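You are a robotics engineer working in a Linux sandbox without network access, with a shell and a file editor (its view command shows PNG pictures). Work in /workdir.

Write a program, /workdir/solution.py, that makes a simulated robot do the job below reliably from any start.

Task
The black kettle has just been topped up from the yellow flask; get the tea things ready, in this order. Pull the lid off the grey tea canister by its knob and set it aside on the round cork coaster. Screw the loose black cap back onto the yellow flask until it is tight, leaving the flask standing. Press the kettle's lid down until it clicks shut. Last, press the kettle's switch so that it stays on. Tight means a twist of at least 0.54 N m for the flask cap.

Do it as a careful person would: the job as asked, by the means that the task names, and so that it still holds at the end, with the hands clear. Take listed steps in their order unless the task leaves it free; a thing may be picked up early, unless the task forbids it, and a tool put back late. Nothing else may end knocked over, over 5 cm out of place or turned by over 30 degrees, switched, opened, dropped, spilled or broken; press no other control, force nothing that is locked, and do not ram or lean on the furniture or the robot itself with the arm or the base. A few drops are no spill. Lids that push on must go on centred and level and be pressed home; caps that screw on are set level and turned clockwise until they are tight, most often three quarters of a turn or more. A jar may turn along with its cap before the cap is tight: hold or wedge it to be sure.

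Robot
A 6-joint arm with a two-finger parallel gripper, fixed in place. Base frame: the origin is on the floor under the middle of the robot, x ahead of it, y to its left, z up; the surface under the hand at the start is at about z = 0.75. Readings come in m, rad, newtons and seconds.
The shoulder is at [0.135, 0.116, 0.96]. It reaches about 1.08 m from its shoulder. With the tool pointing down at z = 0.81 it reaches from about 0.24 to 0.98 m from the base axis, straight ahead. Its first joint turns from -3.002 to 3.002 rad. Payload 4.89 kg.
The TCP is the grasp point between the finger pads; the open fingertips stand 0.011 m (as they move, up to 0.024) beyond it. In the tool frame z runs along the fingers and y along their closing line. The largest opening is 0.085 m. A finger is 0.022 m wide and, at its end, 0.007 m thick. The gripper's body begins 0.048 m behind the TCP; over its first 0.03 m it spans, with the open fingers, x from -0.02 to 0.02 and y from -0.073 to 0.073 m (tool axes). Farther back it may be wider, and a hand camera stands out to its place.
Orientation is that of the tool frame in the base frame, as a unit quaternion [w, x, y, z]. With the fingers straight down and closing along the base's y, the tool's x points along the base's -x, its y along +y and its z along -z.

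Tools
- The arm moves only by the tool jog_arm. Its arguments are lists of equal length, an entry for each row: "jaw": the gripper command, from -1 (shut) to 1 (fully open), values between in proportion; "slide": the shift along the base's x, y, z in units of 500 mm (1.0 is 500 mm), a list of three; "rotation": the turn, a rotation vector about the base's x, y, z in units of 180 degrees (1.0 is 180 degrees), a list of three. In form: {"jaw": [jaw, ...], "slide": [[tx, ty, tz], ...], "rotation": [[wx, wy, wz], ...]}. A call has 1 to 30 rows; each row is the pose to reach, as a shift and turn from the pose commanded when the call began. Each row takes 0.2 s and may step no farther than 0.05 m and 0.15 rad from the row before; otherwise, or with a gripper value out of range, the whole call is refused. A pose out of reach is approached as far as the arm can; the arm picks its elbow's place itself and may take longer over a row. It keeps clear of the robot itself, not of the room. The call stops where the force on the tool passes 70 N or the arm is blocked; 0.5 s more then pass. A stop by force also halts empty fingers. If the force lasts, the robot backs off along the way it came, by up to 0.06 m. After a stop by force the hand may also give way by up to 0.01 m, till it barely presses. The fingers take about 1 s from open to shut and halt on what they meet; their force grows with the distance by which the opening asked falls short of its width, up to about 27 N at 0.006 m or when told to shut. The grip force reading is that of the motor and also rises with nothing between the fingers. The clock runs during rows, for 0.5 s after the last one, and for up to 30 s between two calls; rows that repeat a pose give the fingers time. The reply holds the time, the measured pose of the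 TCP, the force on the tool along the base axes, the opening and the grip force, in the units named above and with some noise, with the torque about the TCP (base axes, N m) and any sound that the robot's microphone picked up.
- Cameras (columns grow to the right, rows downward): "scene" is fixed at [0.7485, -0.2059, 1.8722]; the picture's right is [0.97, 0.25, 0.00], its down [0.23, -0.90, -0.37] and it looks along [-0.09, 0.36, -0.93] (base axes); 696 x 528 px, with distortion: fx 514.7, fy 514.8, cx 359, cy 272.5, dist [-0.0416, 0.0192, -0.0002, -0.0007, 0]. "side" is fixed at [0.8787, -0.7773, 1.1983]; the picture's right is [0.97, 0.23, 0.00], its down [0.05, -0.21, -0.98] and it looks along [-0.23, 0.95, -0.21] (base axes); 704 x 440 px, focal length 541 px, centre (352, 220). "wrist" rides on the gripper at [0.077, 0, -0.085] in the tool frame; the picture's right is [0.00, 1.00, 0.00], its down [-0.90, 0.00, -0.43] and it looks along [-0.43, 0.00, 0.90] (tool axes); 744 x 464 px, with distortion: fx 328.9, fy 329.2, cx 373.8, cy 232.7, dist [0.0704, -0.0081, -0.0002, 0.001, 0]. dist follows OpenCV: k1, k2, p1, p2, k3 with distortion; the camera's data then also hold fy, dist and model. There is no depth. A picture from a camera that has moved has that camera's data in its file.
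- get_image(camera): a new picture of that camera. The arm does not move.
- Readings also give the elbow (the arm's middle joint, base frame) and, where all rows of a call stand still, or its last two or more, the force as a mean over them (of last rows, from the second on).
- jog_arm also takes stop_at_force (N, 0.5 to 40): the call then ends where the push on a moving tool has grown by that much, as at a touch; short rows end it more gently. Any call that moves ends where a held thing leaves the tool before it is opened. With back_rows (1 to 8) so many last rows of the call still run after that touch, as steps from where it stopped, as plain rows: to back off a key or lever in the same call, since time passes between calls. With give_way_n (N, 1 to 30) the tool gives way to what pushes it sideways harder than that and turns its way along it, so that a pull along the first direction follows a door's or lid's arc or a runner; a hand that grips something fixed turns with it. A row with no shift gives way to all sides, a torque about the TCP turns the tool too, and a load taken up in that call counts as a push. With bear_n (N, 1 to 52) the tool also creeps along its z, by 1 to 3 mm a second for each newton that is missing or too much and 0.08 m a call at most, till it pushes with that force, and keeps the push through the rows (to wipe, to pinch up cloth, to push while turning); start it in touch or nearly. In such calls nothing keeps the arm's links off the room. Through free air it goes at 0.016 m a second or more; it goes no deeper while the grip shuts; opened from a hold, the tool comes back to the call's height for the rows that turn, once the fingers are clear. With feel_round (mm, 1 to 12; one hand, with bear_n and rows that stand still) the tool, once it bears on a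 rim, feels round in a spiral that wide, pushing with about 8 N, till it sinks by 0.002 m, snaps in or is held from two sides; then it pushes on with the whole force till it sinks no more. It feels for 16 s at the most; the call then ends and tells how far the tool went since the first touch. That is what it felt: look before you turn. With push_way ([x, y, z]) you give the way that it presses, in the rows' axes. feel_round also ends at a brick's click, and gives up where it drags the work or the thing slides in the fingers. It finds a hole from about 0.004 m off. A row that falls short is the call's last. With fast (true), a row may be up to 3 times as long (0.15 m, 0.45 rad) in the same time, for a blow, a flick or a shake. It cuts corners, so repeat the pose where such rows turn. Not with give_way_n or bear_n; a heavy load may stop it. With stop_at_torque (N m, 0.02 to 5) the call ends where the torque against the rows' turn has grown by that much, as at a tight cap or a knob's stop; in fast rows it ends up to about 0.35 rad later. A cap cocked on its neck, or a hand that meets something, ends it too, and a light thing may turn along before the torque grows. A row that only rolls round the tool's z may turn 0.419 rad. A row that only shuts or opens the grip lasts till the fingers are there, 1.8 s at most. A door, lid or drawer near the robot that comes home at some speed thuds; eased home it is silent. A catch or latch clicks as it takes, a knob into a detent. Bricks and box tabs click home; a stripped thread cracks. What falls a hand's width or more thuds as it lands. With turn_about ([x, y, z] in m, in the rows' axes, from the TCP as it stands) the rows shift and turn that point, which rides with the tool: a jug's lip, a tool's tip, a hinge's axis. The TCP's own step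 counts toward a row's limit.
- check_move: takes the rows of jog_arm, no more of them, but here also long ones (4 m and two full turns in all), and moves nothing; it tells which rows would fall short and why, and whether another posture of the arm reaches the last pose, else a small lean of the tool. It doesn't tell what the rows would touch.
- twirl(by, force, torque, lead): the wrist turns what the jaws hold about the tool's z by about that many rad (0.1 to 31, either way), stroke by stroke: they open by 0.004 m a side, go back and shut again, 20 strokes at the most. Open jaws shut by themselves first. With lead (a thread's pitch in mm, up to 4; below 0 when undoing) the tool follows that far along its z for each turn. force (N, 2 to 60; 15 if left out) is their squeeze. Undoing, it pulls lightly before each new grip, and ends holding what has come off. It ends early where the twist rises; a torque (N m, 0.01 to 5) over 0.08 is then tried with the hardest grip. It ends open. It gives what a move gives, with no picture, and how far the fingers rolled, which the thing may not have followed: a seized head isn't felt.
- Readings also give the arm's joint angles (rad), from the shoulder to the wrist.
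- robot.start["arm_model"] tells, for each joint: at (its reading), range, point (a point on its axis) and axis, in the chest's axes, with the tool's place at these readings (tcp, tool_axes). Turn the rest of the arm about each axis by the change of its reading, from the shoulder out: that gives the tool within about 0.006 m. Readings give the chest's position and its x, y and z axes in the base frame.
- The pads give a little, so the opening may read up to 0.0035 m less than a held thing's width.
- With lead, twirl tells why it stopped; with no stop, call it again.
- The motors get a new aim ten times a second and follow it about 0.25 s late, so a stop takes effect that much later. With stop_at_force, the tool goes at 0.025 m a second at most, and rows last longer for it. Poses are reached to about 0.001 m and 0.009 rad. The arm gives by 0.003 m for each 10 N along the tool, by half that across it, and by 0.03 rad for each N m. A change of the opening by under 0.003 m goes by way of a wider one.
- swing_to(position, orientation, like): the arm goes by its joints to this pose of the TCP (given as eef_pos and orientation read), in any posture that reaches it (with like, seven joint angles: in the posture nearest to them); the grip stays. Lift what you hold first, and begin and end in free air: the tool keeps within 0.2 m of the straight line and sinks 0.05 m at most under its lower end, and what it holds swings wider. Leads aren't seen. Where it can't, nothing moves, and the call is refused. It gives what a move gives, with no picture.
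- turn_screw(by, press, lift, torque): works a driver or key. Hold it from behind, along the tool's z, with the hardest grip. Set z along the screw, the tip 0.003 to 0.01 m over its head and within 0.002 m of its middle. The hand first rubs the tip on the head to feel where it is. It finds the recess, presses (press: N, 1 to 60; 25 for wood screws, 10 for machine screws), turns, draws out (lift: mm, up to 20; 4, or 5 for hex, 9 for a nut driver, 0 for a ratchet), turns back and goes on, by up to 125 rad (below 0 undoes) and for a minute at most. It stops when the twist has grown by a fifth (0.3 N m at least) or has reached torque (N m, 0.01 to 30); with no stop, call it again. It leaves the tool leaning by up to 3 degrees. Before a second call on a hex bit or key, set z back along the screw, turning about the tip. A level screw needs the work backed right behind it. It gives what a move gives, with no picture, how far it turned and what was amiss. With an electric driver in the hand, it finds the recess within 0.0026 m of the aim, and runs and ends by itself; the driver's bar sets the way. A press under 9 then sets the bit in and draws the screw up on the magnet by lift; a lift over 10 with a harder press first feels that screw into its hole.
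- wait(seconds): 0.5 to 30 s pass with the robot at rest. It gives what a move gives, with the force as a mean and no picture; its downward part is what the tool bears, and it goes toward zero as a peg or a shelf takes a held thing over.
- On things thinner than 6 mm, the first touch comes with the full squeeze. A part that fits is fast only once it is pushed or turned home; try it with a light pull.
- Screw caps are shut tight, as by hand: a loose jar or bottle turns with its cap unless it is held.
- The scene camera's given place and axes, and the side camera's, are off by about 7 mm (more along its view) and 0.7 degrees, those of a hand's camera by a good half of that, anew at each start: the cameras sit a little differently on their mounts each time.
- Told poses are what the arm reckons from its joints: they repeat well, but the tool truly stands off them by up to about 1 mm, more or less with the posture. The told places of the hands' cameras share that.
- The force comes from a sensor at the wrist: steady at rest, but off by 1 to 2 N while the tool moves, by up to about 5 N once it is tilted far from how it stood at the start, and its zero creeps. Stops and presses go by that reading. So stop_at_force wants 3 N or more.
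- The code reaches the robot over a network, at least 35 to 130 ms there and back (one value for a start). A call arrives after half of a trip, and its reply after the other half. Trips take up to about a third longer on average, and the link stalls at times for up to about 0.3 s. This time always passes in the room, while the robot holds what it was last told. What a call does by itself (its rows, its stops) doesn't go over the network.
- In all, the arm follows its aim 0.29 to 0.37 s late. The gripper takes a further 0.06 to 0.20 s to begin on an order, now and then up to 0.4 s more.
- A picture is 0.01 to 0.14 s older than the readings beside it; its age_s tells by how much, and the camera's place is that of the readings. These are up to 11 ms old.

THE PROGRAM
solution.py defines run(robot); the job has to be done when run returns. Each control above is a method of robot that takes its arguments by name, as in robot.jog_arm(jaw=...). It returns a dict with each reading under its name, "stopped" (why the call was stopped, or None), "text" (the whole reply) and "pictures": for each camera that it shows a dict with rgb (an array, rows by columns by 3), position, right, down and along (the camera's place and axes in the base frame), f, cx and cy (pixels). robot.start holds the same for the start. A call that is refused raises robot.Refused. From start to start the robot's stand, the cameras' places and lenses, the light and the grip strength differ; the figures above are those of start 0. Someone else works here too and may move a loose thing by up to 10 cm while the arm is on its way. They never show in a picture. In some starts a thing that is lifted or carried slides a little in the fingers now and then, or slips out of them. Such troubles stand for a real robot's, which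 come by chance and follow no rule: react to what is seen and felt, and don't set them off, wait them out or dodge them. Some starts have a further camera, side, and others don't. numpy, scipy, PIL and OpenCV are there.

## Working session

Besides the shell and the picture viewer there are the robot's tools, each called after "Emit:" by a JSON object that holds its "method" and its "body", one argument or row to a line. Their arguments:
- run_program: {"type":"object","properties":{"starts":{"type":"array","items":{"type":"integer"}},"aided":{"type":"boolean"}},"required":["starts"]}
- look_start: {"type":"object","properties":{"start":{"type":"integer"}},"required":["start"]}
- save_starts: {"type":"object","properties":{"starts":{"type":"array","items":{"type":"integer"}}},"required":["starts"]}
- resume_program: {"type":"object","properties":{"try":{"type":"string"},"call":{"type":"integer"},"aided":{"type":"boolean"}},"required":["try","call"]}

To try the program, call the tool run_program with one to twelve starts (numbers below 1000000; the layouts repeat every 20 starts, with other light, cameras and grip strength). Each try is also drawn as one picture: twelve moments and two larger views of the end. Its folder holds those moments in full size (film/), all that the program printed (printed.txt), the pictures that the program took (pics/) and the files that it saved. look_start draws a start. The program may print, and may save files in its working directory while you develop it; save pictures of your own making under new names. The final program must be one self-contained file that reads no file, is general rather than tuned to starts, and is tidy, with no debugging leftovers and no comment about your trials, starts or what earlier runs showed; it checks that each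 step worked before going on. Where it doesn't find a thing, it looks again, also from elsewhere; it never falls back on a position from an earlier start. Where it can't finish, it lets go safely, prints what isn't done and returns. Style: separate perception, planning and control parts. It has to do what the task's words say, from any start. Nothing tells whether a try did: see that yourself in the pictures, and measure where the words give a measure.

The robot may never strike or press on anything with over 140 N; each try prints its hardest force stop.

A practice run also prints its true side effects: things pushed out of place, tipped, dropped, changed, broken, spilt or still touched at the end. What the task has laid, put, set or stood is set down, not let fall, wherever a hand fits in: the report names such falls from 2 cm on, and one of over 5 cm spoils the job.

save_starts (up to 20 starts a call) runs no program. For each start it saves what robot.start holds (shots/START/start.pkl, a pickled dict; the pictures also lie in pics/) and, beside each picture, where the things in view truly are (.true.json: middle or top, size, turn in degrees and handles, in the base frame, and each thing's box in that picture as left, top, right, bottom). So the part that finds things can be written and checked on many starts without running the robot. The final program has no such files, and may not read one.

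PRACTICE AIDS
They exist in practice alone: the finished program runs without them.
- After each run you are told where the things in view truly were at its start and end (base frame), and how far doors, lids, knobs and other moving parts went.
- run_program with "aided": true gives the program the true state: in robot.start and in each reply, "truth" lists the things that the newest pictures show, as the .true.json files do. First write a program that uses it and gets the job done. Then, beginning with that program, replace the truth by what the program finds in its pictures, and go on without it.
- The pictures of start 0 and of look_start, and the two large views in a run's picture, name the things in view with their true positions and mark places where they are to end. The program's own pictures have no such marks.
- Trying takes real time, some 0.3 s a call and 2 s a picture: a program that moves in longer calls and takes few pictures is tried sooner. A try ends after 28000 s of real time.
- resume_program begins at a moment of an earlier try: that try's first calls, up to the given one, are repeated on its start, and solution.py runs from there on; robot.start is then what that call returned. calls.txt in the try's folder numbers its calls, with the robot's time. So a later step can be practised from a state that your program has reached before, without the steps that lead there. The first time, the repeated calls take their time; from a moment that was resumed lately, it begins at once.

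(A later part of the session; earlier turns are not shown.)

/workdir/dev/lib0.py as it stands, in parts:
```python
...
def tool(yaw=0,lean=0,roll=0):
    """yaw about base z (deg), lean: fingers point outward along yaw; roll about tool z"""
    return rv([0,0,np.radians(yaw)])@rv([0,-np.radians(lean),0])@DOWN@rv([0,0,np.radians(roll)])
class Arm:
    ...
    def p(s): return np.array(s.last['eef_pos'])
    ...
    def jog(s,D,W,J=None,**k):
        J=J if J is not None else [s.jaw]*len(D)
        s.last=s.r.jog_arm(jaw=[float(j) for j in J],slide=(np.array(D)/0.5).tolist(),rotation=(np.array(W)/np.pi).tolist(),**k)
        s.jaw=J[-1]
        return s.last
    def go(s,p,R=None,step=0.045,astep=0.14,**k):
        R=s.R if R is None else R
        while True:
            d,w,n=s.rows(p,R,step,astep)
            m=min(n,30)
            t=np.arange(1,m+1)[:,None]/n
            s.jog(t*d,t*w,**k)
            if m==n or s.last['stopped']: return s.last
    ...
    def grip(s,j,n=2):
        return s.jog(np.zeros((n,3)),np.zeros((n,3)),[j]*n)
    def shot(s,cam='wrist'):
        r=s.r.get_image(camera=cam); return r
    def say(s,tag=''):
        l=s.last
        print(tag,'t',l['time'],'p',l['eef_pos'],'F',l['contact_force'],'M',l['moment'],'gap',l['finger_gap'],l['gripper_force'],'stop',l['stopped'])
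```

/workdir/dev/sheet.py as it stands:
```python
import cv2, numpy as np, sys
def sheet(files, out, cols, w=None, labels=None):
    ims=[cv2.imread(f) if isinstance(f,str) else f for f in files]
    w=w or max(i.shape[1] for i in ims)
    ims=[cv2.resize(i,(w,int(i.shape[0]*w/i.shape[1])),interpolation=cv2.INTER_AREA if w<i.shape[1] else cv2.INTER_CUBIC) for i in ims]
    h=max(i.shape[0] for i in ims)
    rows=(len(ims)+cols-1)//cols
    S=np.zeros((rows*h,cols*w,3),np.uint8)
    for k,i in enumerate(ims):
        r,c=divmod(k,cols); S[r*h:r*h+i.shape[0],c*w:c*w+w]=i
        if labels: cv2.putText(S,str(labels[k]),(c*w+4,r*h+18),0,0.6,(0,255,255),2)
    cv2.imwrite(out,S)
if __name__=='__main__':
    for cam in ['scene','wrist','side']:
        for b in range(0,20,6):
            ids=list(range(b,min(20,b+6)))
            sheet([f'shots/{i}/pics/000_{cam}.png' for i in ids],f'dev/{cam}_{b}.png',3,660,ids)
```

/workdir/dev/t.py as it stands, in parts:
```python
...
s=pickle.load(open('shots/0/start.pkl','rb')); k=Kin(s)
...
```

View /workdir/dev/a.png

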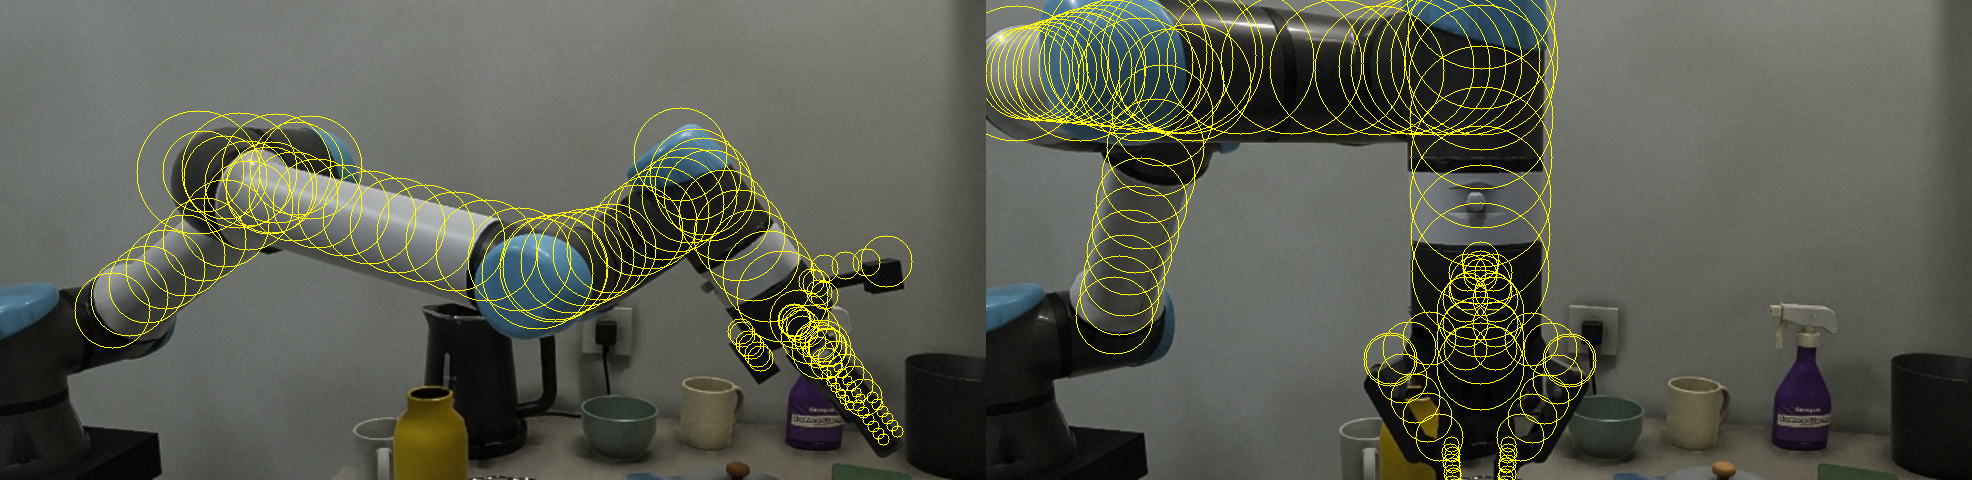

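```bash
cd /workdir; cat >> dev/lib0.py <<'E'
    def fine(s,p,R=None,**k):
        R=s.R if R is None else R
        s.go(p,R,**k)
        if not s.last['stopped'] and np.linalg.norm(s.p-p)>0.0004: s.go(p,R)
        return s.last
    def rel(s,d,n,w=(0,0,0),**k):
        t=np.arange(1,n+1)[:,None]/n
        return s.jog(t*np.array(d,float),t*np.array(w,float),**k)
    def T(s,name,r=None):
        for t in (r or s.last).get('truth',[]):
            if t['name']==name: return t
    def tell(s,*names):
        for n in names:
            t=s.T(n); print('    ',n,t and {k:t[k] for k in('centre','yaw','tilt','now') if k in t})
    def extra(s):
        known=('time','eef_pos','orientation','contact_force','moment','finger_gap','gripper_force','joint','elbow','chest')
        for l in s.last['text'].split('\n'):
            if not l.startswith(known): print('   >>',l[:400])
    def S(s,cam='wrist'):
        r=s.shot(cam); r['arm']={k:v for k,v in s.last.items() if k not in('pictures','truth')}; s.shots.append(r); return r
    def save(s): pickle.dump(s.shots,open('shots.pkl','wb'))
def jaw(g): return g/0.085*2-1
E
cat > dev/e3.py <<'E'
def run(robot):
    a=Arm(robot)
    c=np.array(a.T('canister')['centre']); kn=np.r_[c[:2],0.9105]; co=c[:2]+[0.15,-0.02]
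    R=tool(25,39,180); off=R@[-0.002,0,0.016]
    a.go((0.6,-0.15,1.2),tool(0,10,90)); a.go((0.8,-0.15,1.12),tool(25,30,170))
    a.jaw=jaw(0.05)
    a.go(kn-off+[0,0,0.06],R); a.S(); a.say('above')
    a.fine(kn-off,R,step=0.02); a.say('at'); a.S(); a.S('side')
    a.grip(-1,2); a.say('grip'); a.extra(); a.tell('lid','canister'); a.S()
    for i in range(8):
        a.rel((0,0,0.004),2); a.say('pull'); a.extra(); a.tell('lid','canister')
    a.rel((0,0,0.015),2); a.S(); a.S('side')
    a.last=robot.wait(seconds=1); a.say('wait')
    z=a.p[2]
    tgt=np.r_[co,0.756+0.0395]-off
    a.go(np.r_[tgt[:2]-[0.015,0.01],z],R,step=0.02); a.say('over'); a.extra(); print(a.last['joint angles'])
    a.go(np.r_[tgt[:2]-[0.0,0.0],0.88],R,step=0.02); a.say('over'); a.extra(); print(a.last['joint angles']); a.S()
    a.go(tgt+[0,0,0.015],R,step=0.01); a.say('low'); a.extra(); a.S(); a.S('side'); a.tell('lid','canister','coaster')
    a.rel((0,0,-0.03),15,stop_at_force=4); a.say('touch'); a.extra(); a.tell('lid','canister','coaster')
    a.grip(jaw(0.042),2); a.say('open'); a.tell('lid','canister','coaster'); a.S()
    a.rel((-0.01,-0.01,0.1),5); a.S(); a.rel((-0.03,-0.02,0.1),5); a.S(); a.S('side'); a.tell('lid','canister','coaster')
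    a.save()
E
cat dev/lib0.py dev/e3.py > solution.py
cat > dev/view.py <<'E'
import sys,glob,cv2,numpy as np
sys.path.insert(0,'dev')
from sheet import sheet
# view.py run cols width [indices]
run=sorted(glob.glob(f'runs/{sys.argv[1]}*'))[-1]
f=sorted(glob.glob(run+'/pics/*.png')); f=[x for x in f if not x.split('/')[-1].startswith('000')]
if len(sys.argv)>4:
    sel=sys.argv[4:]
    f=[x for s in sel for x in f if x.split('/')[-1].startswith(s)]
ims=[(255*(cv2.imread(x)/255.)**0.7).astype(np.uint8) for x in f]
sheet(ims,'dev/a.png',int(sys.argv[2]),int(sys.argv[3]),[x.split('/')[-1][:-4] for x in f]); print(run,len(f))
E
```

```text
(no output)
```

Emit:
{"method": "run_program", "body": {
  "starts": [0],
  "aided": true
}}

```text
start 0: the program ran to its end; ended at 40 s after 36 calls; force stops 0; side effects: none; picture: runs/004_start0/film.png
truly, at the start (base frame, m): canister middle [0.95, -0.08, 0.817], turned -90.0 degrees; yellow flask middle [0.65, -0.08, 0.856], turned -90.0 degrees; kettle lid middle [0.635, 0.33, 1.022], turned to 82.0 degrees (shut 0.0, open 82.0); kettle switch middle [0.638, 0.233, 0.788], turned to 0.0 degrees (shut 0.0, open 14.0)
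truly, at the end (base frame, m): canister middle [0.95, -0.08, 0.817], turned -90.0 degrees; yellow flask middle [0.65, -0.08, 0.856], turned -90.0 degrees; kettle lid middle [0.635, 0.33, 1.022], turned to 82.0 degrees (shut 0.0, open 82.0); kettle switch middle [0.638, 0.233, 0.788], turned to 0.0 degrees (shut 0.0, open 14.0); lid middle [1.101, -0.101, 0.772], turned -90.0 degrees; flask cap middle [0.77, -0.16, 0.761], turned -90.0 degrees; mid-desk ashtray lid middle [1.25, 0.1, 0.783], turned -15.0 degrees; cleaning cloth middle [0.948, 0.137, 0.755], its own corners [[0.854, 0.028, 0.753], [1.063, 0.038, 0.757], [0.97, 0.171, 0.759], [0.834, 0.233, 0.755]], 88% lying open; mid-desk ashtray middle [1.25, 0.1, 0.767], turned -90.0 degrees; cigarette butt middle [1.258, 0.107, 0.758], turned 82.0 degrees; cigarette butt middle [1.272, 0.099, 0.758], turned -85.0 degrees
truly, parts that move: kettle lid turns from 0 (shut) to 82 (open) degrees: 82 at the start, 82 to 82 on the way, 82 at the end; kettle switch turns from 0 (shut) to 14 (open) degrees: 0 at the start, 0 to 0 on the way, 0 at the end
-0.08, 0.918], 'yaw': -90.0, 'tilt': 0}
     canister {'centre': [0.95, -0.08, 0.817], 'yaw': -90.0, 'tilt': 0}
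pull t 20.4 p [0.9425, -0.0835, 0.9519] F [0.2, -0.7, -0.6] M [0.03, 0.04, -0.01] gap 0.0213 26.5 stop None
     lid {'centre': [0.951, -0.08, 0.921], 'yaw': -90.0, 'tilt': 0}
     canister {'centre': [0.95, -0.08, 0.817], 'yaw': -90.0, 'tilt': 0}
pull t 21.6 p [0.9426, -0.0836, 0.9559] F [-0.3, -0.8, -0.3] M [0.01, -0.01, -0.03] gap 0.0213 26.9 stop None
     lid {'centre': [0.951, -0.08, 0.925], 'yaw': -90.0, 'tilt': 0}
     canister {'centre': [0.95, -0.08, 0.817], 'yaw': -90.0, 'tilt': 0}
wait t 24.5 p [0.9429, -0.0834, 0.9707] F [-0.2, -0.4, -0.6] M [-0.02, -0.01, -0.05] gap 0.0213 26.9 stop None
over t 26.9 p [1.0766, -0.1137, 0.9711] F [0.0, -0.4, 0.0] M [-0.04, 0.04, -0.02] gap 0.0213 27.4 stop None
[-0.349, 1.304, 0.0, 0.169, 1.99, 1.114, 2.482]
over t 28.6 p [1.0923, -0.104, 0.8802] F [-0.3, -0.5, -0.3] M [-0.04, -0.01, 0.01] gap 0.0213 26.8 stop None
[-0.333, 1.438, 0.0, 0.129, 2.096, 1.117, 2.498]
low t 30.7 p [1.0926, -0.1037, 0.8236] F [-0.2, -0.6, -0.2] M [0.0, 0.02, -0.01] gap 0.0213 26.3 stop None
     lid {'centre': [1.101, -0.101, 0.793], 'yaw': -90.0, 'tilt': 0}
     canister {'centre': [0.95, -0.08, 0.817], 'yaw': -90.0, 'tilt': 0}
     coaster {'centre': [1.1, -0.1, 0.753], 'yaw': -90.0, 'tilt': 0}
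touch t 34.2 p [1.0926, -0.1037, 0.8025] F [0.0, -0.5, 0.5] M [-0.05, -0.05, -0.02] gap 0.0213 27.8 stop stopped in row 14: the force on the tool changed by as much as was asked; the commanded pose now lies on the row's line, as far along as the tool got
   >> stopped in row 14: the force on the tool changed by as much as was asked; the commanded pose now lies on the row's line, as far along as the tool got
     lid {'centre': [1.101, -0.101, 0.772], 'yaw': -90.0, 'tilt': 0}
     canister {'centre': [0.95, -0.08, 0.817], 'yaw': -90.0, 'tilt': 0}
     coaster {'centre': [1.1, -0.1, 0.753], 'yaw': -90.0, 'tilt': 0}
open t 35.8 p [1.0926, -0.1038, 0.8024] F [-0.1, -0.7, 0.8] M [-0.01, 0.07, -0.01] gap 0.042 0.0 stop None
     lid {'centre': [1.101, -0.101, 0.772], 'yaw': -90.0, 'tilt': 0}
     canister {'centre': [0.95, -0.08, 0.817], 'yaw': -90.0, 'tilt': 0}
     coaster {'centre': [1.1, -0.1, 0.753], 'yaw': -90.0, 'tilt': 0}
     lid {'centre': [1.101, -0.101, 0.772], 'yaw': -90.0, 'tilt': 0}
     canister {'centre': [0.95, -0.08, 0.817], 'yaw': -90.0, 'tilt': 0}
     coaster {'centre': [1.1, -0.1, 0.753], 'yaw': -90.0, 'tilt': 0}
```

```bash
cd /workdir; head -24 runs/004_start0/printed.txt | grep -v canister; python3 dev/view.py 004 4 480
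```

```text
above t 7.5 p [0.9416, -0.0832, 0.9843] F [-0.5, -0.3, 0.5] M [-0.04, 0.0, -0.06] gap 0.0504 0.2 stop None
at t 10.1 p [0.9422, -0.0839, 0.9238] F [0.2, -0.3, 0.6] M [-0.04, 0.1, 0.0] gap 0.0504 0.1 stop None
grip t 12.3 p [0.9422, -0.0838, 0.9238] F [-0.4, 0.0, 0.6] M [-0.04, 0.09, -0.02] gap 0.0213 27.1 stop None
   >> mean force: [-0.16, -0.27, 0.58]
     lid {'centre': [0.95, -0.081, 0.893], 'yaw': -90.0, 'tilt': 0}
pull t 13.5 p [0.9422, -0.0838, 0.928] F [-0.1, -0.5, -0.3] M [-0.01, 0.0, -0.03] gap 0.0213 27.4 stop None
   >> heard: pop
     lid {'centre': [0.951, -0.081, 0.897], 'yaw': -90.0, 'tilt': 0}
pull t 14.7 p [0.9426, -0.0839, 0.9318] F [-0.4, -1.0, -0.4] M [0.03, -0.03, -0.02] gap 0.0213 26.6 stop None
     lid {'centre': [0.951, -0.081, 0.901], 'yaw': -90.0, 'tilt': 0}
pull t 15.8 p [0.9429, -0.0839, 0.9355] F [-0.2, -0.5, -0.7] M [0.02, -0.01, -0.03] gap 0.0213 26.8 stop None
     lid {'centre': [0.951, -0.08, 0.905], 'yaw': -90.0, 'tilt': 0}
pull t 17.0 p [0.9429, -0.0836, 0.9399] F [-0.1, -0.6, -0.6] M [0.01, -0.02, -0.03] gap 0.0213 26.7 stop None
     lid {'centre': [0.951, -0.08, 0.909], 'yaw': -90.0, 'tilt': 0}
pull t 18.1 p [0.943, -0.0835, 0.9434] F [-0.1, -0.7, -0.6] M [0.03, 0.01, -0.02] gap 0.0213 27.2 stop None
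     lid {'centre': [0.951, -0.08, 0.913], 'yaw': -90.0, 'tilt': 0}
pull t 19.3 p [0.943, -0.0834, 0.9483] F [-0.3, -0.5, -0.5] M [-0.01, -0.01, -0.04] gap 0.0213 26.4 stop None
     lid {'centre': [0.951, -0.08, 0.918], 'yaw': -90.0, 'tilt': 0}
runs/004_start0 13
```

View /workdir/dev/a.png

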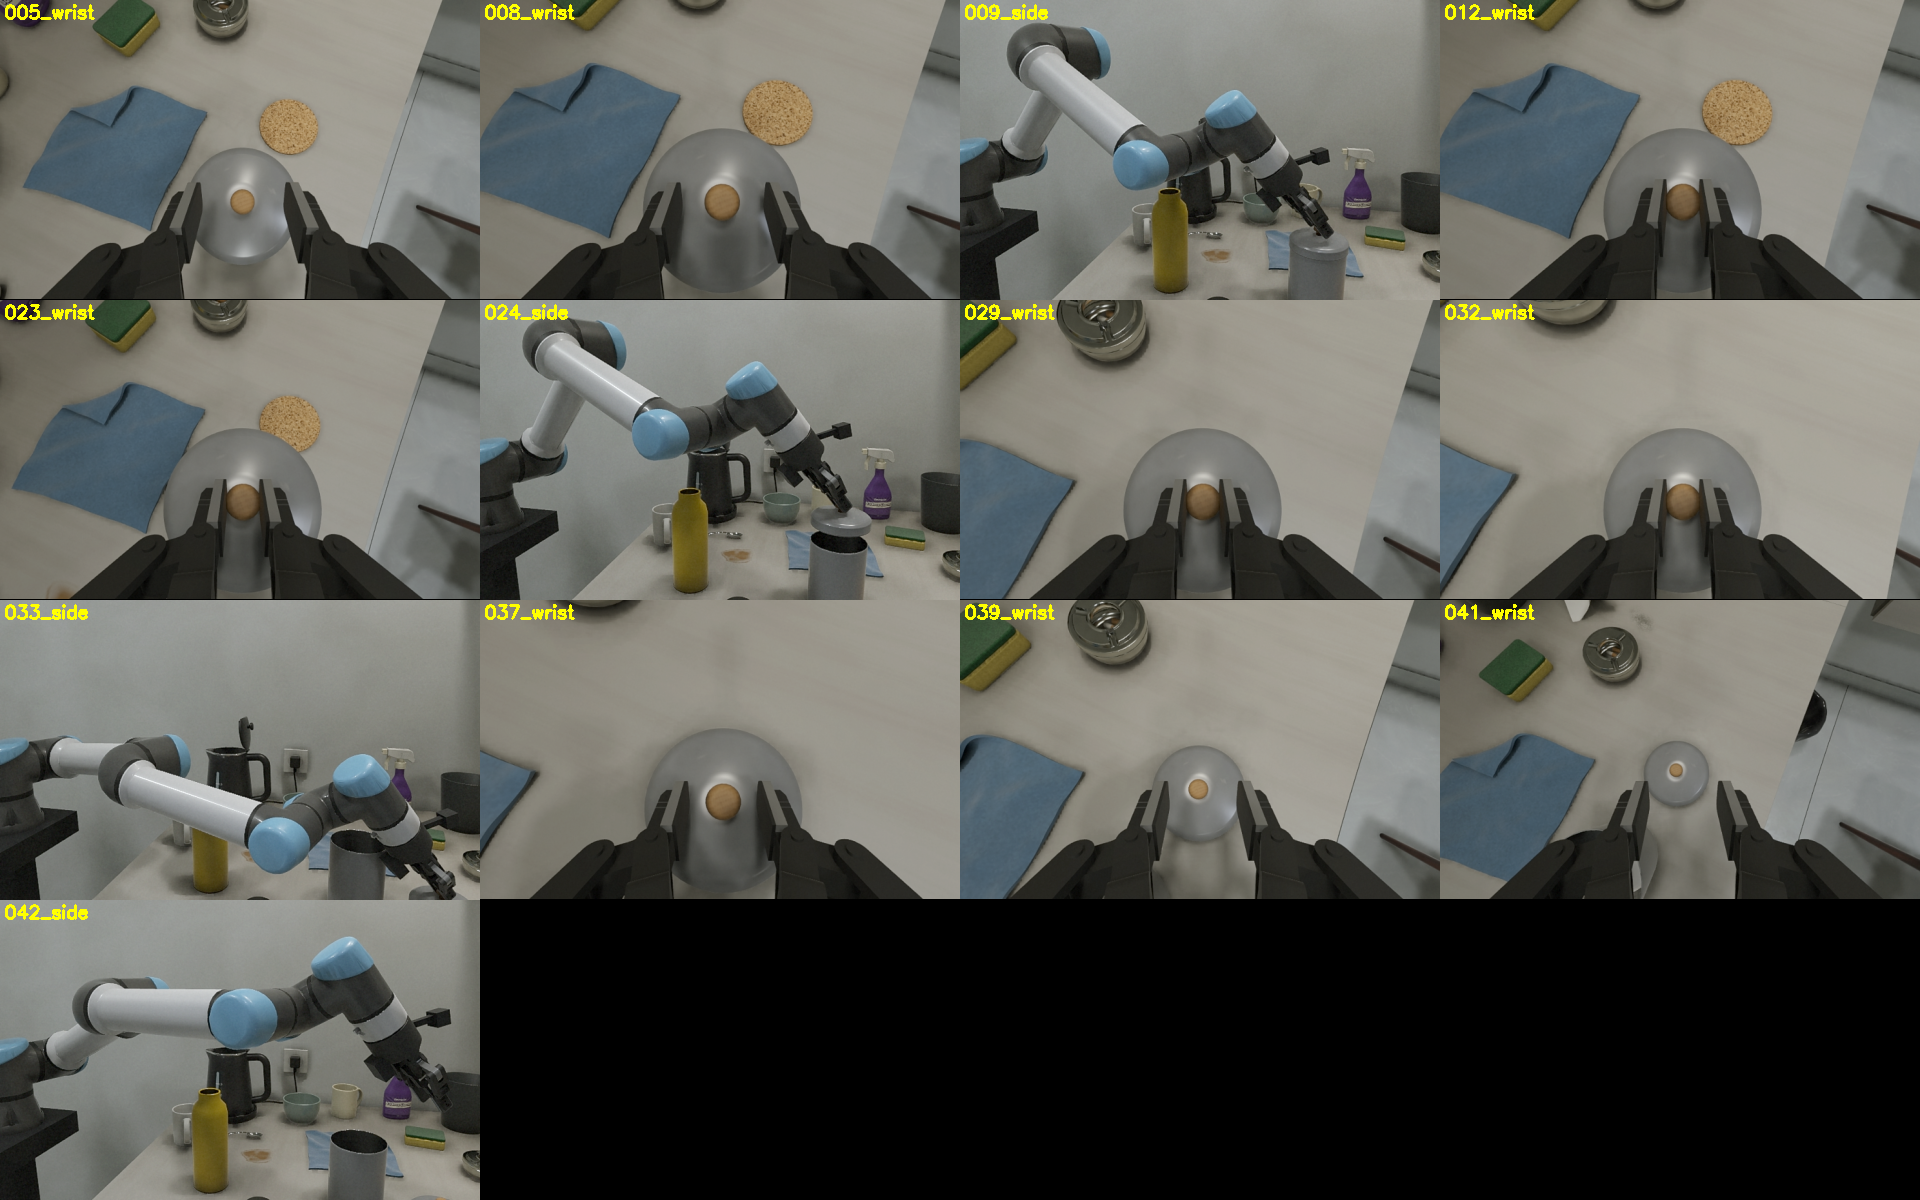

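```bash
cd /workdir; cat > dev/e4.py <<'E'
def run(robot):
    a=Arm(robot)
    f=np.array(a.T('yellow flask')['centre'])[:2]; c=f+[0.12,-0.08]
    R=tool(0,0,-135)
    a.go(np.r_[f,1.15],tool(0,0,-60)); a.go(np.r_[c,1.05],R); a.S()
    a.fine(np.r_[c,0.80],R); a.S()
    a.fine(np.r_[c,0.7745],R); a.say('at')
    a.grip(-1,2); a.say('grip'); a.extra(); a.tell('flask cap'); a.S()
    a.go(np.r_[c,1.02],R); a.fine(np.r_[f,1.0],R); a.S(); a.S('side'); a.tell('flask cap'); print(a.last['joint angles'])
    a.rel((0,0,-0.04),16,stop_at_force=5); a.say('touch'); a.extra(); a.tell('flask cap','yellow flask'); a.S(); a.S('side')
    a.rel((0,0,0),4,bear_n=10); a.say('bear'); a.extra(); a.tell('flask cap','yellow flask')
    for i in range(11):
        a.rel((0,0,0),3,(0,0,-0.5),bear_n=10,stop_at_torque=0.7); a.say('turn'); a.extra(); a.tell('flask cap','yellow flask')
    a.S(); a.S('side')
    a.save()
E
cat dev/lib0.py dev/e4.py > solution.py
```

```text
(no output)
```

Emit:
{"method": "run_program", "body": {
  "starts": [0],
  "aided": true
}}

```text
start 0: the program ran to its end; ended at 34 s after 29 calls; force stops 0; side effects: flask/cap is still touched; picture: runs/005_start0/film.png
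truly, at the start (base frame, m): canister middle [0.95, -0.08, 0.817], turned -90.0 degrees; yellow flask middle [0.65, -0.08, 0.856], turned -90.0 degrees; kettle lid middle [0.635, 0.33, 1.022], turned to 82.0 degrees (shut 0.0, open 82.0); kettle switch middle [0.638, 0.233, 0.788], turned to 0.0 degrees (shut 0.0, open 14.0)
truly, at the end (base frame, m): canister middle [0.95, -0.08, 0.817], turned -90.0 degrees; yellow flask middle [0.65, -0.081, 0.856], turned -155.0 degrees; kettle lid middle [0.635, 0.33, 1.022], turned to 82.0 degrees (shut 0.0, open 82.0); kettle switch middle [0.638, 0.233, 0.788], turned to 0.0 degrees (shut 0.0, open 14.0); flask cap middle [0.65, -0.081, 0.954], turned -45.0 degrees; mug middle [0.53, 0.09, 0.797], turned -70.0 degrees; lid middle [0.95, -0.08, 0.893], turned -90.0 degrees; teaspoon middle [0.65, 0.17, 0.757], turned 2.0 degrees; cleaning cloth middle [0.948, 0.137, 0.755], its own corners [[0.854, 0.028, 0.753], [1.063, 0.038, 0.757], [0.97, 0.171, 0.759], [0.834, 0.233, 0.755]], 88% lying open; kettle middle [0.614, 0.33, 0.864], turned 0.0 degrees
truly, parts that move: kettle lid turns from 0 (shut) to 82 (open) degrees: 82 at the start, 82 to 82 on the way, 82 at the end; kettle switch turns from 0 (shut) to 14 (open) degrees: 0 at the start, 0 to 0 on the way, 0 at the end
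.0 stop None
     flask cap {'centre': [0.651, -0.081, 0.957], 'yaw': -147.0, 'tilt': 0}
     yellow flask {'centre': [0.651, -0.081, 0.856], 'yaw': -95.0, 'tilt': 0}
turn t 22.9 p [0.6509, -0.0808, 0.9701] F [0.7, -0.7, 8.2] M [-0.04, 0.16, 0.05] gap 0.0557 26.9 stop None
     flask cap {'centre': [0.651, -0.081, 0.956], 'yaw': -175.0, 'tilt': 0}
     yellow flask {'centre': [0.651, -0.081, 0.856], 'yaw': -96.0, 'tilt': 0}
turn t 24.5 p [0.6508, -0.0811, 0.9698] F [0.8, -1.1, 8.3] M [0.06, 0.15, 0.05] gap 0.0557 26.3 stop None
     flask cap {'centre': [0.651, -0.081, 0.956], 'yaw': 156.0, 'tilt': 0}
     yellow flask {'centre': [0.651, -0.081, 0.856], 'yaw': -96.0, 'tilt': 0}
turn t 25.8 p [0.6509, -0.0808, 0.9696] F [-0.2, -1.3, 11.0] M [0.08, 0.14, 0.04] gap 0.0557 26.5 stop None
     flask cap {'centre': [0.651, -0.081, 0.956], 'yaw': 127.0, 'tilt': 0}
     yellow flask {'centre': [0.651, -0.081, 0.856], 'yaw': -96.0, 'tilt': 0}
turn t 27.2 p [0.6505, -0.0808, 0.9693] F [1.6, -0.2, 10.3] M [-0.02, 0.09, 0.06] gap 0.0557 26.3 stop None
     flask cap {'centre': [0.651, -0.081, 0.955], 'yaw': 99.0, 'tilt': 0}
     yellow flask {'centre': [0.651, -0.082, 0.856], 'yaw': -97.0, 'tilt': 0}
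turn t 28.5 p [0.6505, -0.0807, 0.9691] F [1.2, 0.2, 7.9] M [-0.1, -0.02, 0.07] gap 0.0557 26.3 stop None
     flask cap {'centre': [0.651, -0.081, 0.955], 'yaw': 70.0, 'tilt': 0}
     yellow flask {'centre': [0.651, -0.082, 0.856], 'yaw': -97.0, 'tilt': 0}
turn t 29.9 p [0.6511, -0.081, 0.9684] F [0.5, -1.0, 8.6] M [-0.24, 0.1, 0.05] gap 0.0557 25.8 stop None
     flask cap {'centre': [0.651, -0.082, 0.955], 'yaw': 42.0, 'tilt': 0}
     yellow flask {'centre': [0.651, -0.082, 0.856], 'yaw': -97.0, 'tilt': 0}
turn t 31.2 p [0.6503, -0.0808, 0.9681] F [-0.8, 0.1, 10.7] M [0.01, 0.14, 0.21] gap 0.0557 26.4 stop None
     flask cap {'centre': [0.65, -0.081, 0.954], 'yaw': 13.0, 'tilt': 0}
     yellow flask {'centre': [0.65, -0.081, 0.856], 'yaw': -101.0, 'tilt': 0}
turn t 32.5 p [0.6508, -0.0805, 0.9681] F [-0.2, 0.8, 10.4] M [-0.03, 0.03, 0.21] gap 0.0557 26.8 stop None
     flask cap {'centre': [0.65, -0.081, 0.954], 'yaw': -16.0, 'tilt': 0}
     yellow flask {'centre': [0.65, -0.081, 0.856], 'yaw': -127.0, 'tilt': 0}
turn t 33.9 p [0.6508, -0.0805, 0.9681] F [-0.1, 0.2, 11.5] M [0.01, 0.07, 0.22] gap 0.0557 27.5 stop None
     flask cap {'centre': [0.65, -0.081, 0.954], 'yaw': -45.0, 'tilt': 0}
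     yellow flask {'centre': [0.65, -0.081, 0.856], 'yaw': -155.0, 'tilt': 0}
```

```bash
cd /workdir; head -22 runs/005_start0/printed.txt | cut -c1-220; python3 dev/view.py 005 4 480
```

```text
at t 8.2 p [0.7701, -0.1597, 0.7746] F [-0.1, 0.2, 0.1] M [-0.04, 0.0, 0.01] gap 0.0851 0.1 stop None
grip t 9.9 p [0.77, -0.1596, 0.7746] F [0.0, 0.4, 0.4] M [-0.06, 0.02, 0.01] gap 0.0557 25.8 stop None
   >> mean force: [-0.02, 0.35, 0.41]
     flask cap {'centre': [0.77, -0.16, 0.761], 'yaw': -90.0, 'tilt': 0}
     flask cap {'centre': [0.65, -0.08, 0.986], 'yaw': -90.0, 'tilt': 0}
[-0.365, 0.262, 0.0, 1.644, 1.906, 1.567, -2.724]
touch t 17.1 p [0.6499, -0.08, 0.9711] F [-0.2, 1.0, 0.8] M [-0.08, 0.0, -0.01] gap 0.0557 26.3 stop stopped in row 14: the force on the tool changed by as much as was asked; the commanded pose now lies on the row's line
   >> stopped in row 14: the force on the tool changed by as much as was asked; the commanded pose now lies on the row's line, as far along as the tool got
     flask cap {'centre': [0.65, -0.08, 0.957], 'yaw': -90.0, 'tilt': 0}
     yellow flask {'centre': [0.65, -0.079, 0.856], 'yaw': -90.0, 'tilt': 0}
bear t 18.9 p [0.6504, -0.0802, 0.9711] F [-1.1, 2.8, 9.3] M [-0.08, 0.21, -0.04] gap 0.0557 26.1 stop None
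   >> mean force: [-0.73, 2.22, 8.55]
     flask cap {'centre': [0.65, -0.08, 0.957], 'yaw': -90.0, 'tilt': 0}
     yellow flask {'centre': [0.65, -0.08, 0.856], 'yaw': -90.0, 'tilt': 0}
turn t 20.2 p [0.6507, -0.0807, 0.9708] F [1.8, 0.7, 8.3] M [-0.06, 0.21, 0.05] gap 0.0557 26.4 stop None
     flask cap {'centre': [0.651, -0.081, 0.957], 'yaw': -118.0, 'tilt': 0}
     yellow flask {'centre': [0.651, -0.081, 0.856], 'yaw': -95.0, 'tilt': 0}
turn t 21.6 p [0.6509, -0.0808, 0.9704] F [1.3, 0.3, 11.8] M [0.02, 0.28, 0.05] gap 0.0557 26.0 stop None
     flask cap {'centre': [0.651, -0.081, 0.957], 'yaw': -147.0, 'tilt': 0}
     yellow flask {'centre': [0.651, -0.081, 0.856], 'yaw': -95.0, 'tilt': 0}
turn t 22.9 p [0.6509, -0.0808, 0.9701] F [0.7, -0.7, 8.2] M [-0.04, 0.16, 0.05] gap 0.0557 26.9 stop None
     flask cap {'centre': [0.651, -0.081, 0.956], 'yaw': -175.0, 'tilt': 0}
runs/005_start0 9
```

View /workdir/dev/a.png

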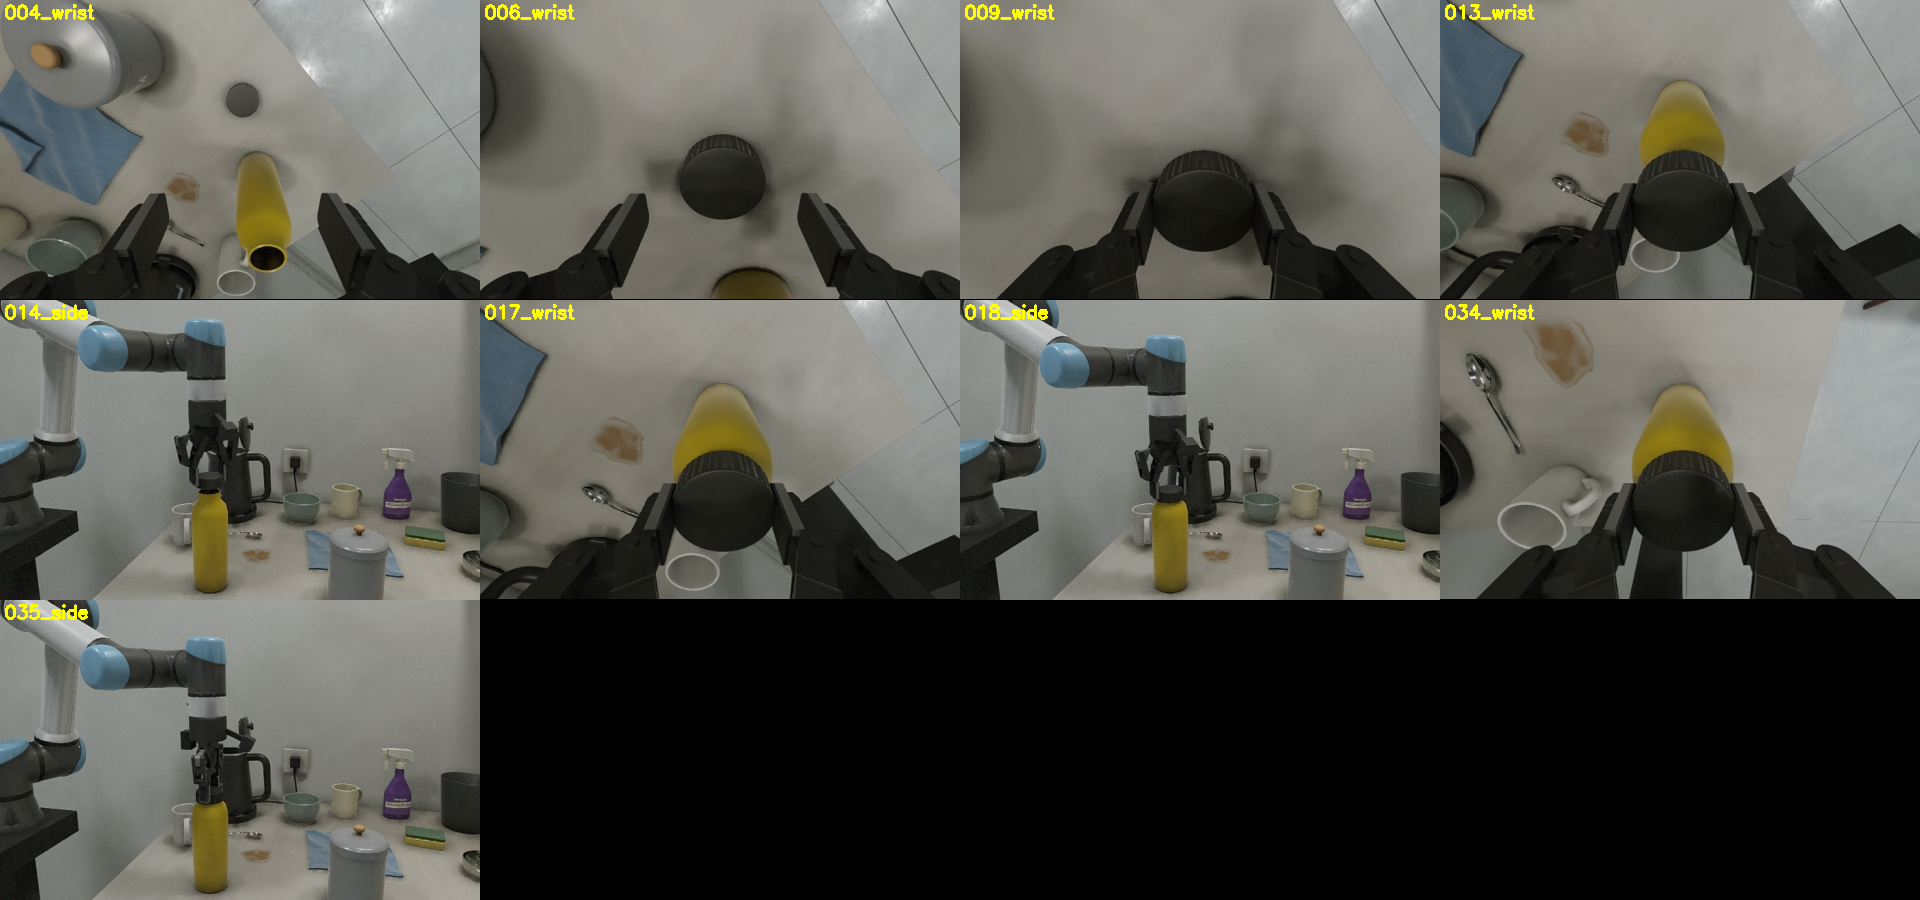

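```bash
cd /workdir; sed -n 14,29p runs/005_start0/calls.txt | tr '\n' ';'; cat > dev/e5.py <<'E'
def run(robot):
    a=Arm(robot); a.jaw=-1; a.say('start'); print(a.last['joint angles'])
    def tt():
        c,f=a.T('flask cap'),a.T('yellow flask'); print('     cap',c['centre'],c['yaw'],'flask',f['centre'],f['yaw'],f['tilt'],'j7',a.last['joint angles'][6])
    for N in (20,30,40,46):
        a.rel((0,0,0),8,bear_n=N); a.say('bear%d'%N); a.extra(); tt()
        for i in range(3):
            a.rel((0,0,0),4,(0,0,-0.1),bear_n=N,stop_at_torque=0.8); a.say('turn'); a.extra(); tt()
    a.S()
    a.save()
E
cat dev/lib0.py dev/e5.py > solution.py
```

```text
14 17.2 s get_image;15 17.4 s get_image;16 18.9 s jog_arm;17 20.2 s jog_arm;18 21.6 s jog_arm;19 22.9 s jog_arm;20 24.5 s jog_arm;21 25.8 s jog_arm;22 27.2 s jog_arm;23 28.5 s jog_arm;24 29.9 s jog_arm;25 31.2 s jog_arm;26 32.5 s jog_arm;27 33.9 s jog_arm;28 34.0 s get_image;29 34.1 s get_image;
```

Emit:
{"method": "resume_program", "body": {
  "try": "005_start0",
  "call": 24,
  "aided": true
}}

```text
start 0: the program ran to its end; ended at 58 s after 17 calls; force stops 0; side effects: flask is still touched; flask/cap is still touched; picture: runs/006_start0/film.png
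truly, at the start (base frame, m): canister middle [0.95, -0.08, 0.817], turned -90.0 degrees; yellow flask middle [0.65, -0.08, 0.856], turned -90.0 degrees; kettle lid middle [0.635, 0.33, 1.022], turned to 82.0 degrees (shut 0.0, open 82.0); kettle switch middle [0.638, 0.233, 0.788], turned to 0.0 degrees (shut 0.0, open 14.0)
truly, at the end (base frame, m): canister middle [0.95, -0.08, 0.817], turned -90.0 degrees; yellow flask middle [0.653, -0.083, 0.856], turned -133.0 degrees; kettle lid middle [0.635, 0.33, 1.022], turned to 82.0 degrees (shut 0.0, open 82.0); kettle switch middle [0.638, 0.233, 0.788], turned to 0.0 degrees (shut 0.0, open 14.0); flask cap middle [0.653, -0.083, 0.954], turned -24.0 degrees; mug middle [0.53, 0.09, 0.797], turned -70.0 degrees; lid middle [0.95, -0.08, 0.893], turned -90.0 degrees; teaspoon middle [0.65, 0.17, 0.757], turned 2.0 degrees; cleaning cloth middle [0.948, 0.137, 0.755], its own corners [[0.854, 0.028, 0.753], [1.063, 0.038, 0.757], [0.97, 0.171, 0.759], [0.834, 0.233, 0.755]], 88% lying open; kettle middle [0.614, 0.33, 0.864], turned 0.0 degrees
truly, parts that move: kettle lid turns from 0 (shut) to 82 (open) degrees: 82 at the start, 82 to 82 on the way, 82 at the end; kettle switch turns from 0 (shut) to 14 (open) degrees: 0 at the start, 0 to 0 on the way, 0 at the end
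None
     cap [0.651, -0.082, 0.954] 24.0 flask [0.651, -0.082, 0.856] -97.0 0 j7 1.573
bear30 t 39.1 p [0.651, -0.0811, 0.968] F [-1.7, 1.0, 29.1] M [0.08, 0.25, 0.05] gap 0.0557 26.7 stop None
   >> mean force: [-1.02, 0.8, 28.39]
     cap [0.651, -0.082, 0.954] 24.0 flask [0.651, -0.082, 0.856] -97.0 0 j7 1.573
turn t 40.7 p [0.651, -0.0812, 0.9679] F [-2.1, 1.1, 29.4] M [-0.08, 0.14, 0.2] gap 0.0557 26.1 stop None
     cap [0.651, -0.082, 0.954] 19.0 flask [0.651, -0.082, 0.856] -97.0 0 j7 1.667
turn t 42.3 p [0.651, -0.0811, 0.9678] F [-2.0, 0.8, 29.1] M [-0.05, 0.21, 0.39] gap 0.0557 26.8 stop None
     cap [0.651, -0.082, 0.954] 13.0 flask [0.651, -0.082, 0.856] -98.0 0 j7 1.763
turn t 43.8 p [0.652, -0.0809, 0.9674] F [-1.6, 1.5, 30.3] M [-0.05, -0.02, 0.38] gap 0.0557 26.8 stop None
     cap [0.652, -0.081, 0.954] 8.0 flask [0.652, -0.081, 0.856] -101.0 0 j7 1.866
bear40 t 46.2 p [0.6518, -0.0809, 0.9567] F [-2.9, 1.2, 36.0] M [0.15, 0.24, 0.13] gap 0.0557 26.8 stop None
   >> mean force: [-0.96, 1.62, 32.54]
     cap [0.652, -0.081, 0.954] 8.0 flask [0.652, -0.081, 0.856] -101.0 0 j7 1.873
turn t 47.7 p [0.6523, -0.0812, 0.9566] F [-0.8, -0.2, 39.8] M [0.12, 0.23, 0.57] gap 0.0557 26.7 stop None
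     cap [0.652, -0.082, 0.954] 3.0 flask [0.652, -0.082, 0.856] -106.0 0 j7 1.958
turn t 49.2 p [0.6523, -0.0811, 0.9566] F [-2.0, 2.0, 40.1] M [-0.02, 0.15, 0.5] gap 0.0557 26.5 stop None
     cap [0.652, -0.081, 0.954] -3.0 flask [0.652, -0.081, 0.856] -112.0 0 j7 2.056
turn t 50.8 p [0.652, -0.0813, 0.9566] F [-1.3, -0.5, 39.4] M [0.0, 0.14, 0.6] gap 0.0557 26.7 stop None
     cap [0.652, -0.082, 0.954] -8.0 flask [0.652, -0.082, 0.856] -117.0 0 j7 2.154
bear46 t 53.1 p [0.652, -0.0813, 0.9566] F [-1.8, -0.4, 45.8] M [0.06, 0.16, 0.4] gap 0.0557 27.4 stop None
   >> mean force: [-1.59, -0.19, 44.99]
     cap [0.652, -0.082, 0.954] -9.0 flask [0.652, -0.082, 0.856] -118.0 0 j7 2.159
turn t 54.6 p [0.6526, -0.0811, 0.9556] F [-1.0, 0.8, 45.3] M [-0.05, -0.01, 0.67] gap 0.0563 27.4 stop None
     cap [0.653, -0.082, 0.954] -13.0 flask [0.653, -0.082, 0.856] -122.0 0 j7 2.258
turn t 56.2 p [0.6528, -0.0818, 0.9558] F [1.6, 0.0, 45.5] M [-0.2, -0.01, 0.63] gap 0.0568 26.7 stop None
     cap [0.653, -0.083, 0.954] -18.0 flask [0.653, -0.083, 0.856] -127.0 0 j7 2.353
turn t 57.7 p [0.6526, -0.0822, 0.9558] F [1.3, -1.6, 45.1] M [-0.21, -0.01, 0.62] gap 0.0568 26.8 stop None
     cap [0.653, -0.083, 0.954] -24.0 flask [0.653, -0.083, 0.856] -133.0 0 j7 2.457
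```

```bash
cd /workdir; cat > dev/e5.py <<'E'
def run(robot):
    a=Arm(robot); a.jaw=-1; a.say('start')
    def tt(tag):
        c,f=a.T('flask cap'),a.T('yellow flask'); l=a.last
        print(tag,'z',l['eef_pos'][2],'F',l['contact_force'],'Mz',l['moment'][2],'gap',l['finger_gap'],'| cap',c['centre'][2],c['yaw'],'flask',f['centre'][:2],f['yaw'],'rel',(c['yaw']-f['yaw'])%360,'j7',round(np.degrees(l['joint angles'][6]),1),(l['stopped'] or '')[:40], [x for x in l['text'].split('\n') if 'heard' in x])
    a.rel((0,0,0.003),1); a.grip(1,1)
    a.fine((0.651,-0.082,1.0),tool(0,0,0)); a.grip(jaw(0.041),1)
    a.rel((0,0,-0.025),10,stop_at_force=5); tt('touch')
    for N in (50,):
        a.rel((0,0,0),10,bear_n=N); tt('bear%d'%N)
        for i in range(12):
            a.rel((0,0,0),2,(0,0,-0.06),bear_n=N,stop_at_torque=0.9); tt('turn')
    a.S()
    for i in range(16):
        a.rel((0,0,0),2,(0,0,0.05),bear_n=N,stop_at_torque=0.9); tt('back')
    a.save()
E
cat dev/lib0.py dev/e5.py > solution.py
```

```text
(no output)
```

Emit:
{"method": "resume_program", "body": {
  "try": "005_start0",
  "call": 24,
  "aided": true
}}

```text
start 0: the program ran to its end; ended at 76 s after 36 calls; force stops 0; side effects: flask/cap is still touched; picture: runs/007_start0/film.png
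truly, at the start (base frame, m): canister middle [0.95, -0.08, 0.817], turned -90.0 degrees; yellow flask middle [0.65, -0.08, 0.856], turned -90.0 degrees; kettle lid middle [0.635, 0.33, 1.022], turned to 82.0 degrees (shut 0.0, open 82.0); kettle switch middle [0.638, 0.233, 0.788], turned to 0.0 degrees (shut 0.0, open 14.0)
truly, at the end (base frame, m): canister middle [0.95, -0.08, 0.817], turned -90.0 degrees; yellow flask middle [0.654, -0.082, 0.856], turned -98.0 degrees; kettle lid middle [0.635, 0.33, 1.022], turned to 82.0 degrees (shut 0.0, open 82.0); kettle switch middle [0.638, 0.233, 0.788], turned to 0.0 degrees (shut 0.0, open 14.0); flask cap middle [0.654, -0.082, 0.955], turned 45.0 degrees; mug middle [0.53, 0.09, 0.797], turned -70.0 degrees; lid middle [0.95, -0.08, 0.893], turned -90.0 degrees; teaspoon middle [0.65, 0.17, 0.757], turned 2.0 degrees; cleaning cloth middle [0.948, 0.137, 0.755], its own corners [[0.854, 0.028, 0.753], [1.063, 0.038, 0.757], [0.97, 0.171, 0.759], [0.834, 0.233, 0.755]], 88% lying open; kettle middle [0.614, 0.33, 0.864], turned 0.0 degrees
truly, parts that move: kettle lid turns from 0 (shut) to 82 (open) degrees: 82 at the start, 82 to 82 on the way, 82 at the end; kettle switch turns from 0 (shut) to 14 (open) degrees: 0 at the start, 0 to 0 on the way, 0 at the end
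 [-4.5, 1.8, 48.4] Mz 0.34 gap 0.044 | cap 0.954 14.0 flask [0.652, -0.082] -97.0 rel 111.0 j7 6.1  []
turn z 0.9858 F [-5.4, 3.3, 50.3] Mz 0.42 gap 0.044 | cap 0.954 11.0 flask [0.652, -0.082] -98.0 rel 109.0 j7 9.5  []
turn z 0.9857 F [-4.7, 0.9, 49.8] Mz 0.49 gap 0.0445 | cap 0.954 8.0 flask [0.652, -0.082] -98.0 rel 106.0 j7 12.5  []
turn z 0.9857 F [-5.9, 2.7, 53.2] Mz 0.47 gap 0.0445 | cap 0.954 5.0 flask [0.653, -0.081] -100.0 rel 105.0 j7 15.8  []
turn z 0.9855 F [-3.7, 3.2, 49.1] Mz 0.59 gap 0.044 | cap 0.954 1.0 flask [0.654, -0.081] -103.0 rel 104.0 j7 19.4  []
back z 0.9853 F [-2.4, 3.7, 48.8] Mz -0.57 gap 0.0445 | cap 0.954 2.0 flask [0.654, -0.081] -103.0 rel 105.0 j7 18.7  []
back z 0.9854 F [-0.8, 1.2, 48.4] Mz -0.68 gap 0.044 | cap 0.954 5.0 flask [0.654, -0.082] -100.0 rel 105.0 j7 16.0  []
back z 0.9854 F [-1.0, 0.4, 48.3] Mz -0.67 gap 0.044 | cap 0.954 7.0 flask [0.654, -0.082] -99.0 rel 106.0 j7 13.2  []
back z 0.9854 F [-0.3, 1.6, 50.6] Mz -0.54 gap 0.0445 | cap 0.954 10.0 flask [0.654, -0.082] -99.0 rel 109.0 j7 10.0  []
back z 0.9854 F [0.3, 1.4, 50.5] Mz -0.42 gap 0.0445 | cap 0.954 13.0 flask [0.654, -0.082] -99.0 rel 112.0 j7 6.9  []
back z 0.9855 F [-0.3, 1.8, 48.9] Mz -0.29 gap 0.044 | cap 0.954 17.0 flask [0.654, -0.082] -98.0 rel 115.0 j7 3.8  []
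back z 0.9855 F [0.0, 0.2, 50.6] Mz -0.2 gap 0.0445 | cap 0.954 20.0 flask [0.654, -0.082] -98.0 rel 118.0 j7 0.9  []
back z 0.9856 F [2.6, -0.2, 48.4] Mz -0.13 gap 0.044 | cap 0.954 22.0 flask [0.654, -0.082] -98.0 rel 120.0 j7 -2.1  []
back z 0.9856 F [2.1, 0.3, 50.1] Mz -0.14 gap 0.0445 | cap 0.954 25.0 flask [0.654, -0.082] -98.0 rel 123.0 j7 -5.1  []
back z 0.9856 F [1.7, 2.1, 50.0] Mz -0.13 gap 0.0445 | cap 0.954 28.0 flask [0.654, -0.082] -98.0 rel 126.0 j7 -7.8  []
back z 0.9856 F [1.7, 1.9, 50.2] Mz -0.16 gap 0.0445 | cap 0.955 31.0 flask [0.654, -0.082] -98.0 rel 129.0 j7 -10.9  []
back z 0.9856 F [1.5, 2.8, 50.4] Mz -0.13 gap 0.0445 | cap 0.955 34.0 flask [0.654, -0.082] -98.0 rel 132.0 j7 -13.5  []
back z 0.9859 F [1.7, 2.6, 50.3] Mz -0.14 gap 0.0445 | cap 0.955 37.0 flask [0.654, -0.082] -98.0 rel 135.0 j7 -16.5  []
back z 0.9859 F [2.5, 2.8, 50.6] Mz -0.15 gap 0.0445 | cap 0.955 40.0 flask [0.654, -0.082] -98.0 rel 138.0 j7 -19.1  []
back z 0.986 F [2.4, 3.2, 48.9] Mz -0.13 gap 0.044 | cap 0.955 43.0 flask [0.654, -0.082] -98.0 rel 141.0 j7 -22.0  []
back z 0.9859 F [2.0, 3.5, 51.1] Mz -0.14 gap 0.0445 | cap 0.955 45.0 flask [0.654, -0.082] -98.0 rel 143.0 j7 -24.6  []
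```

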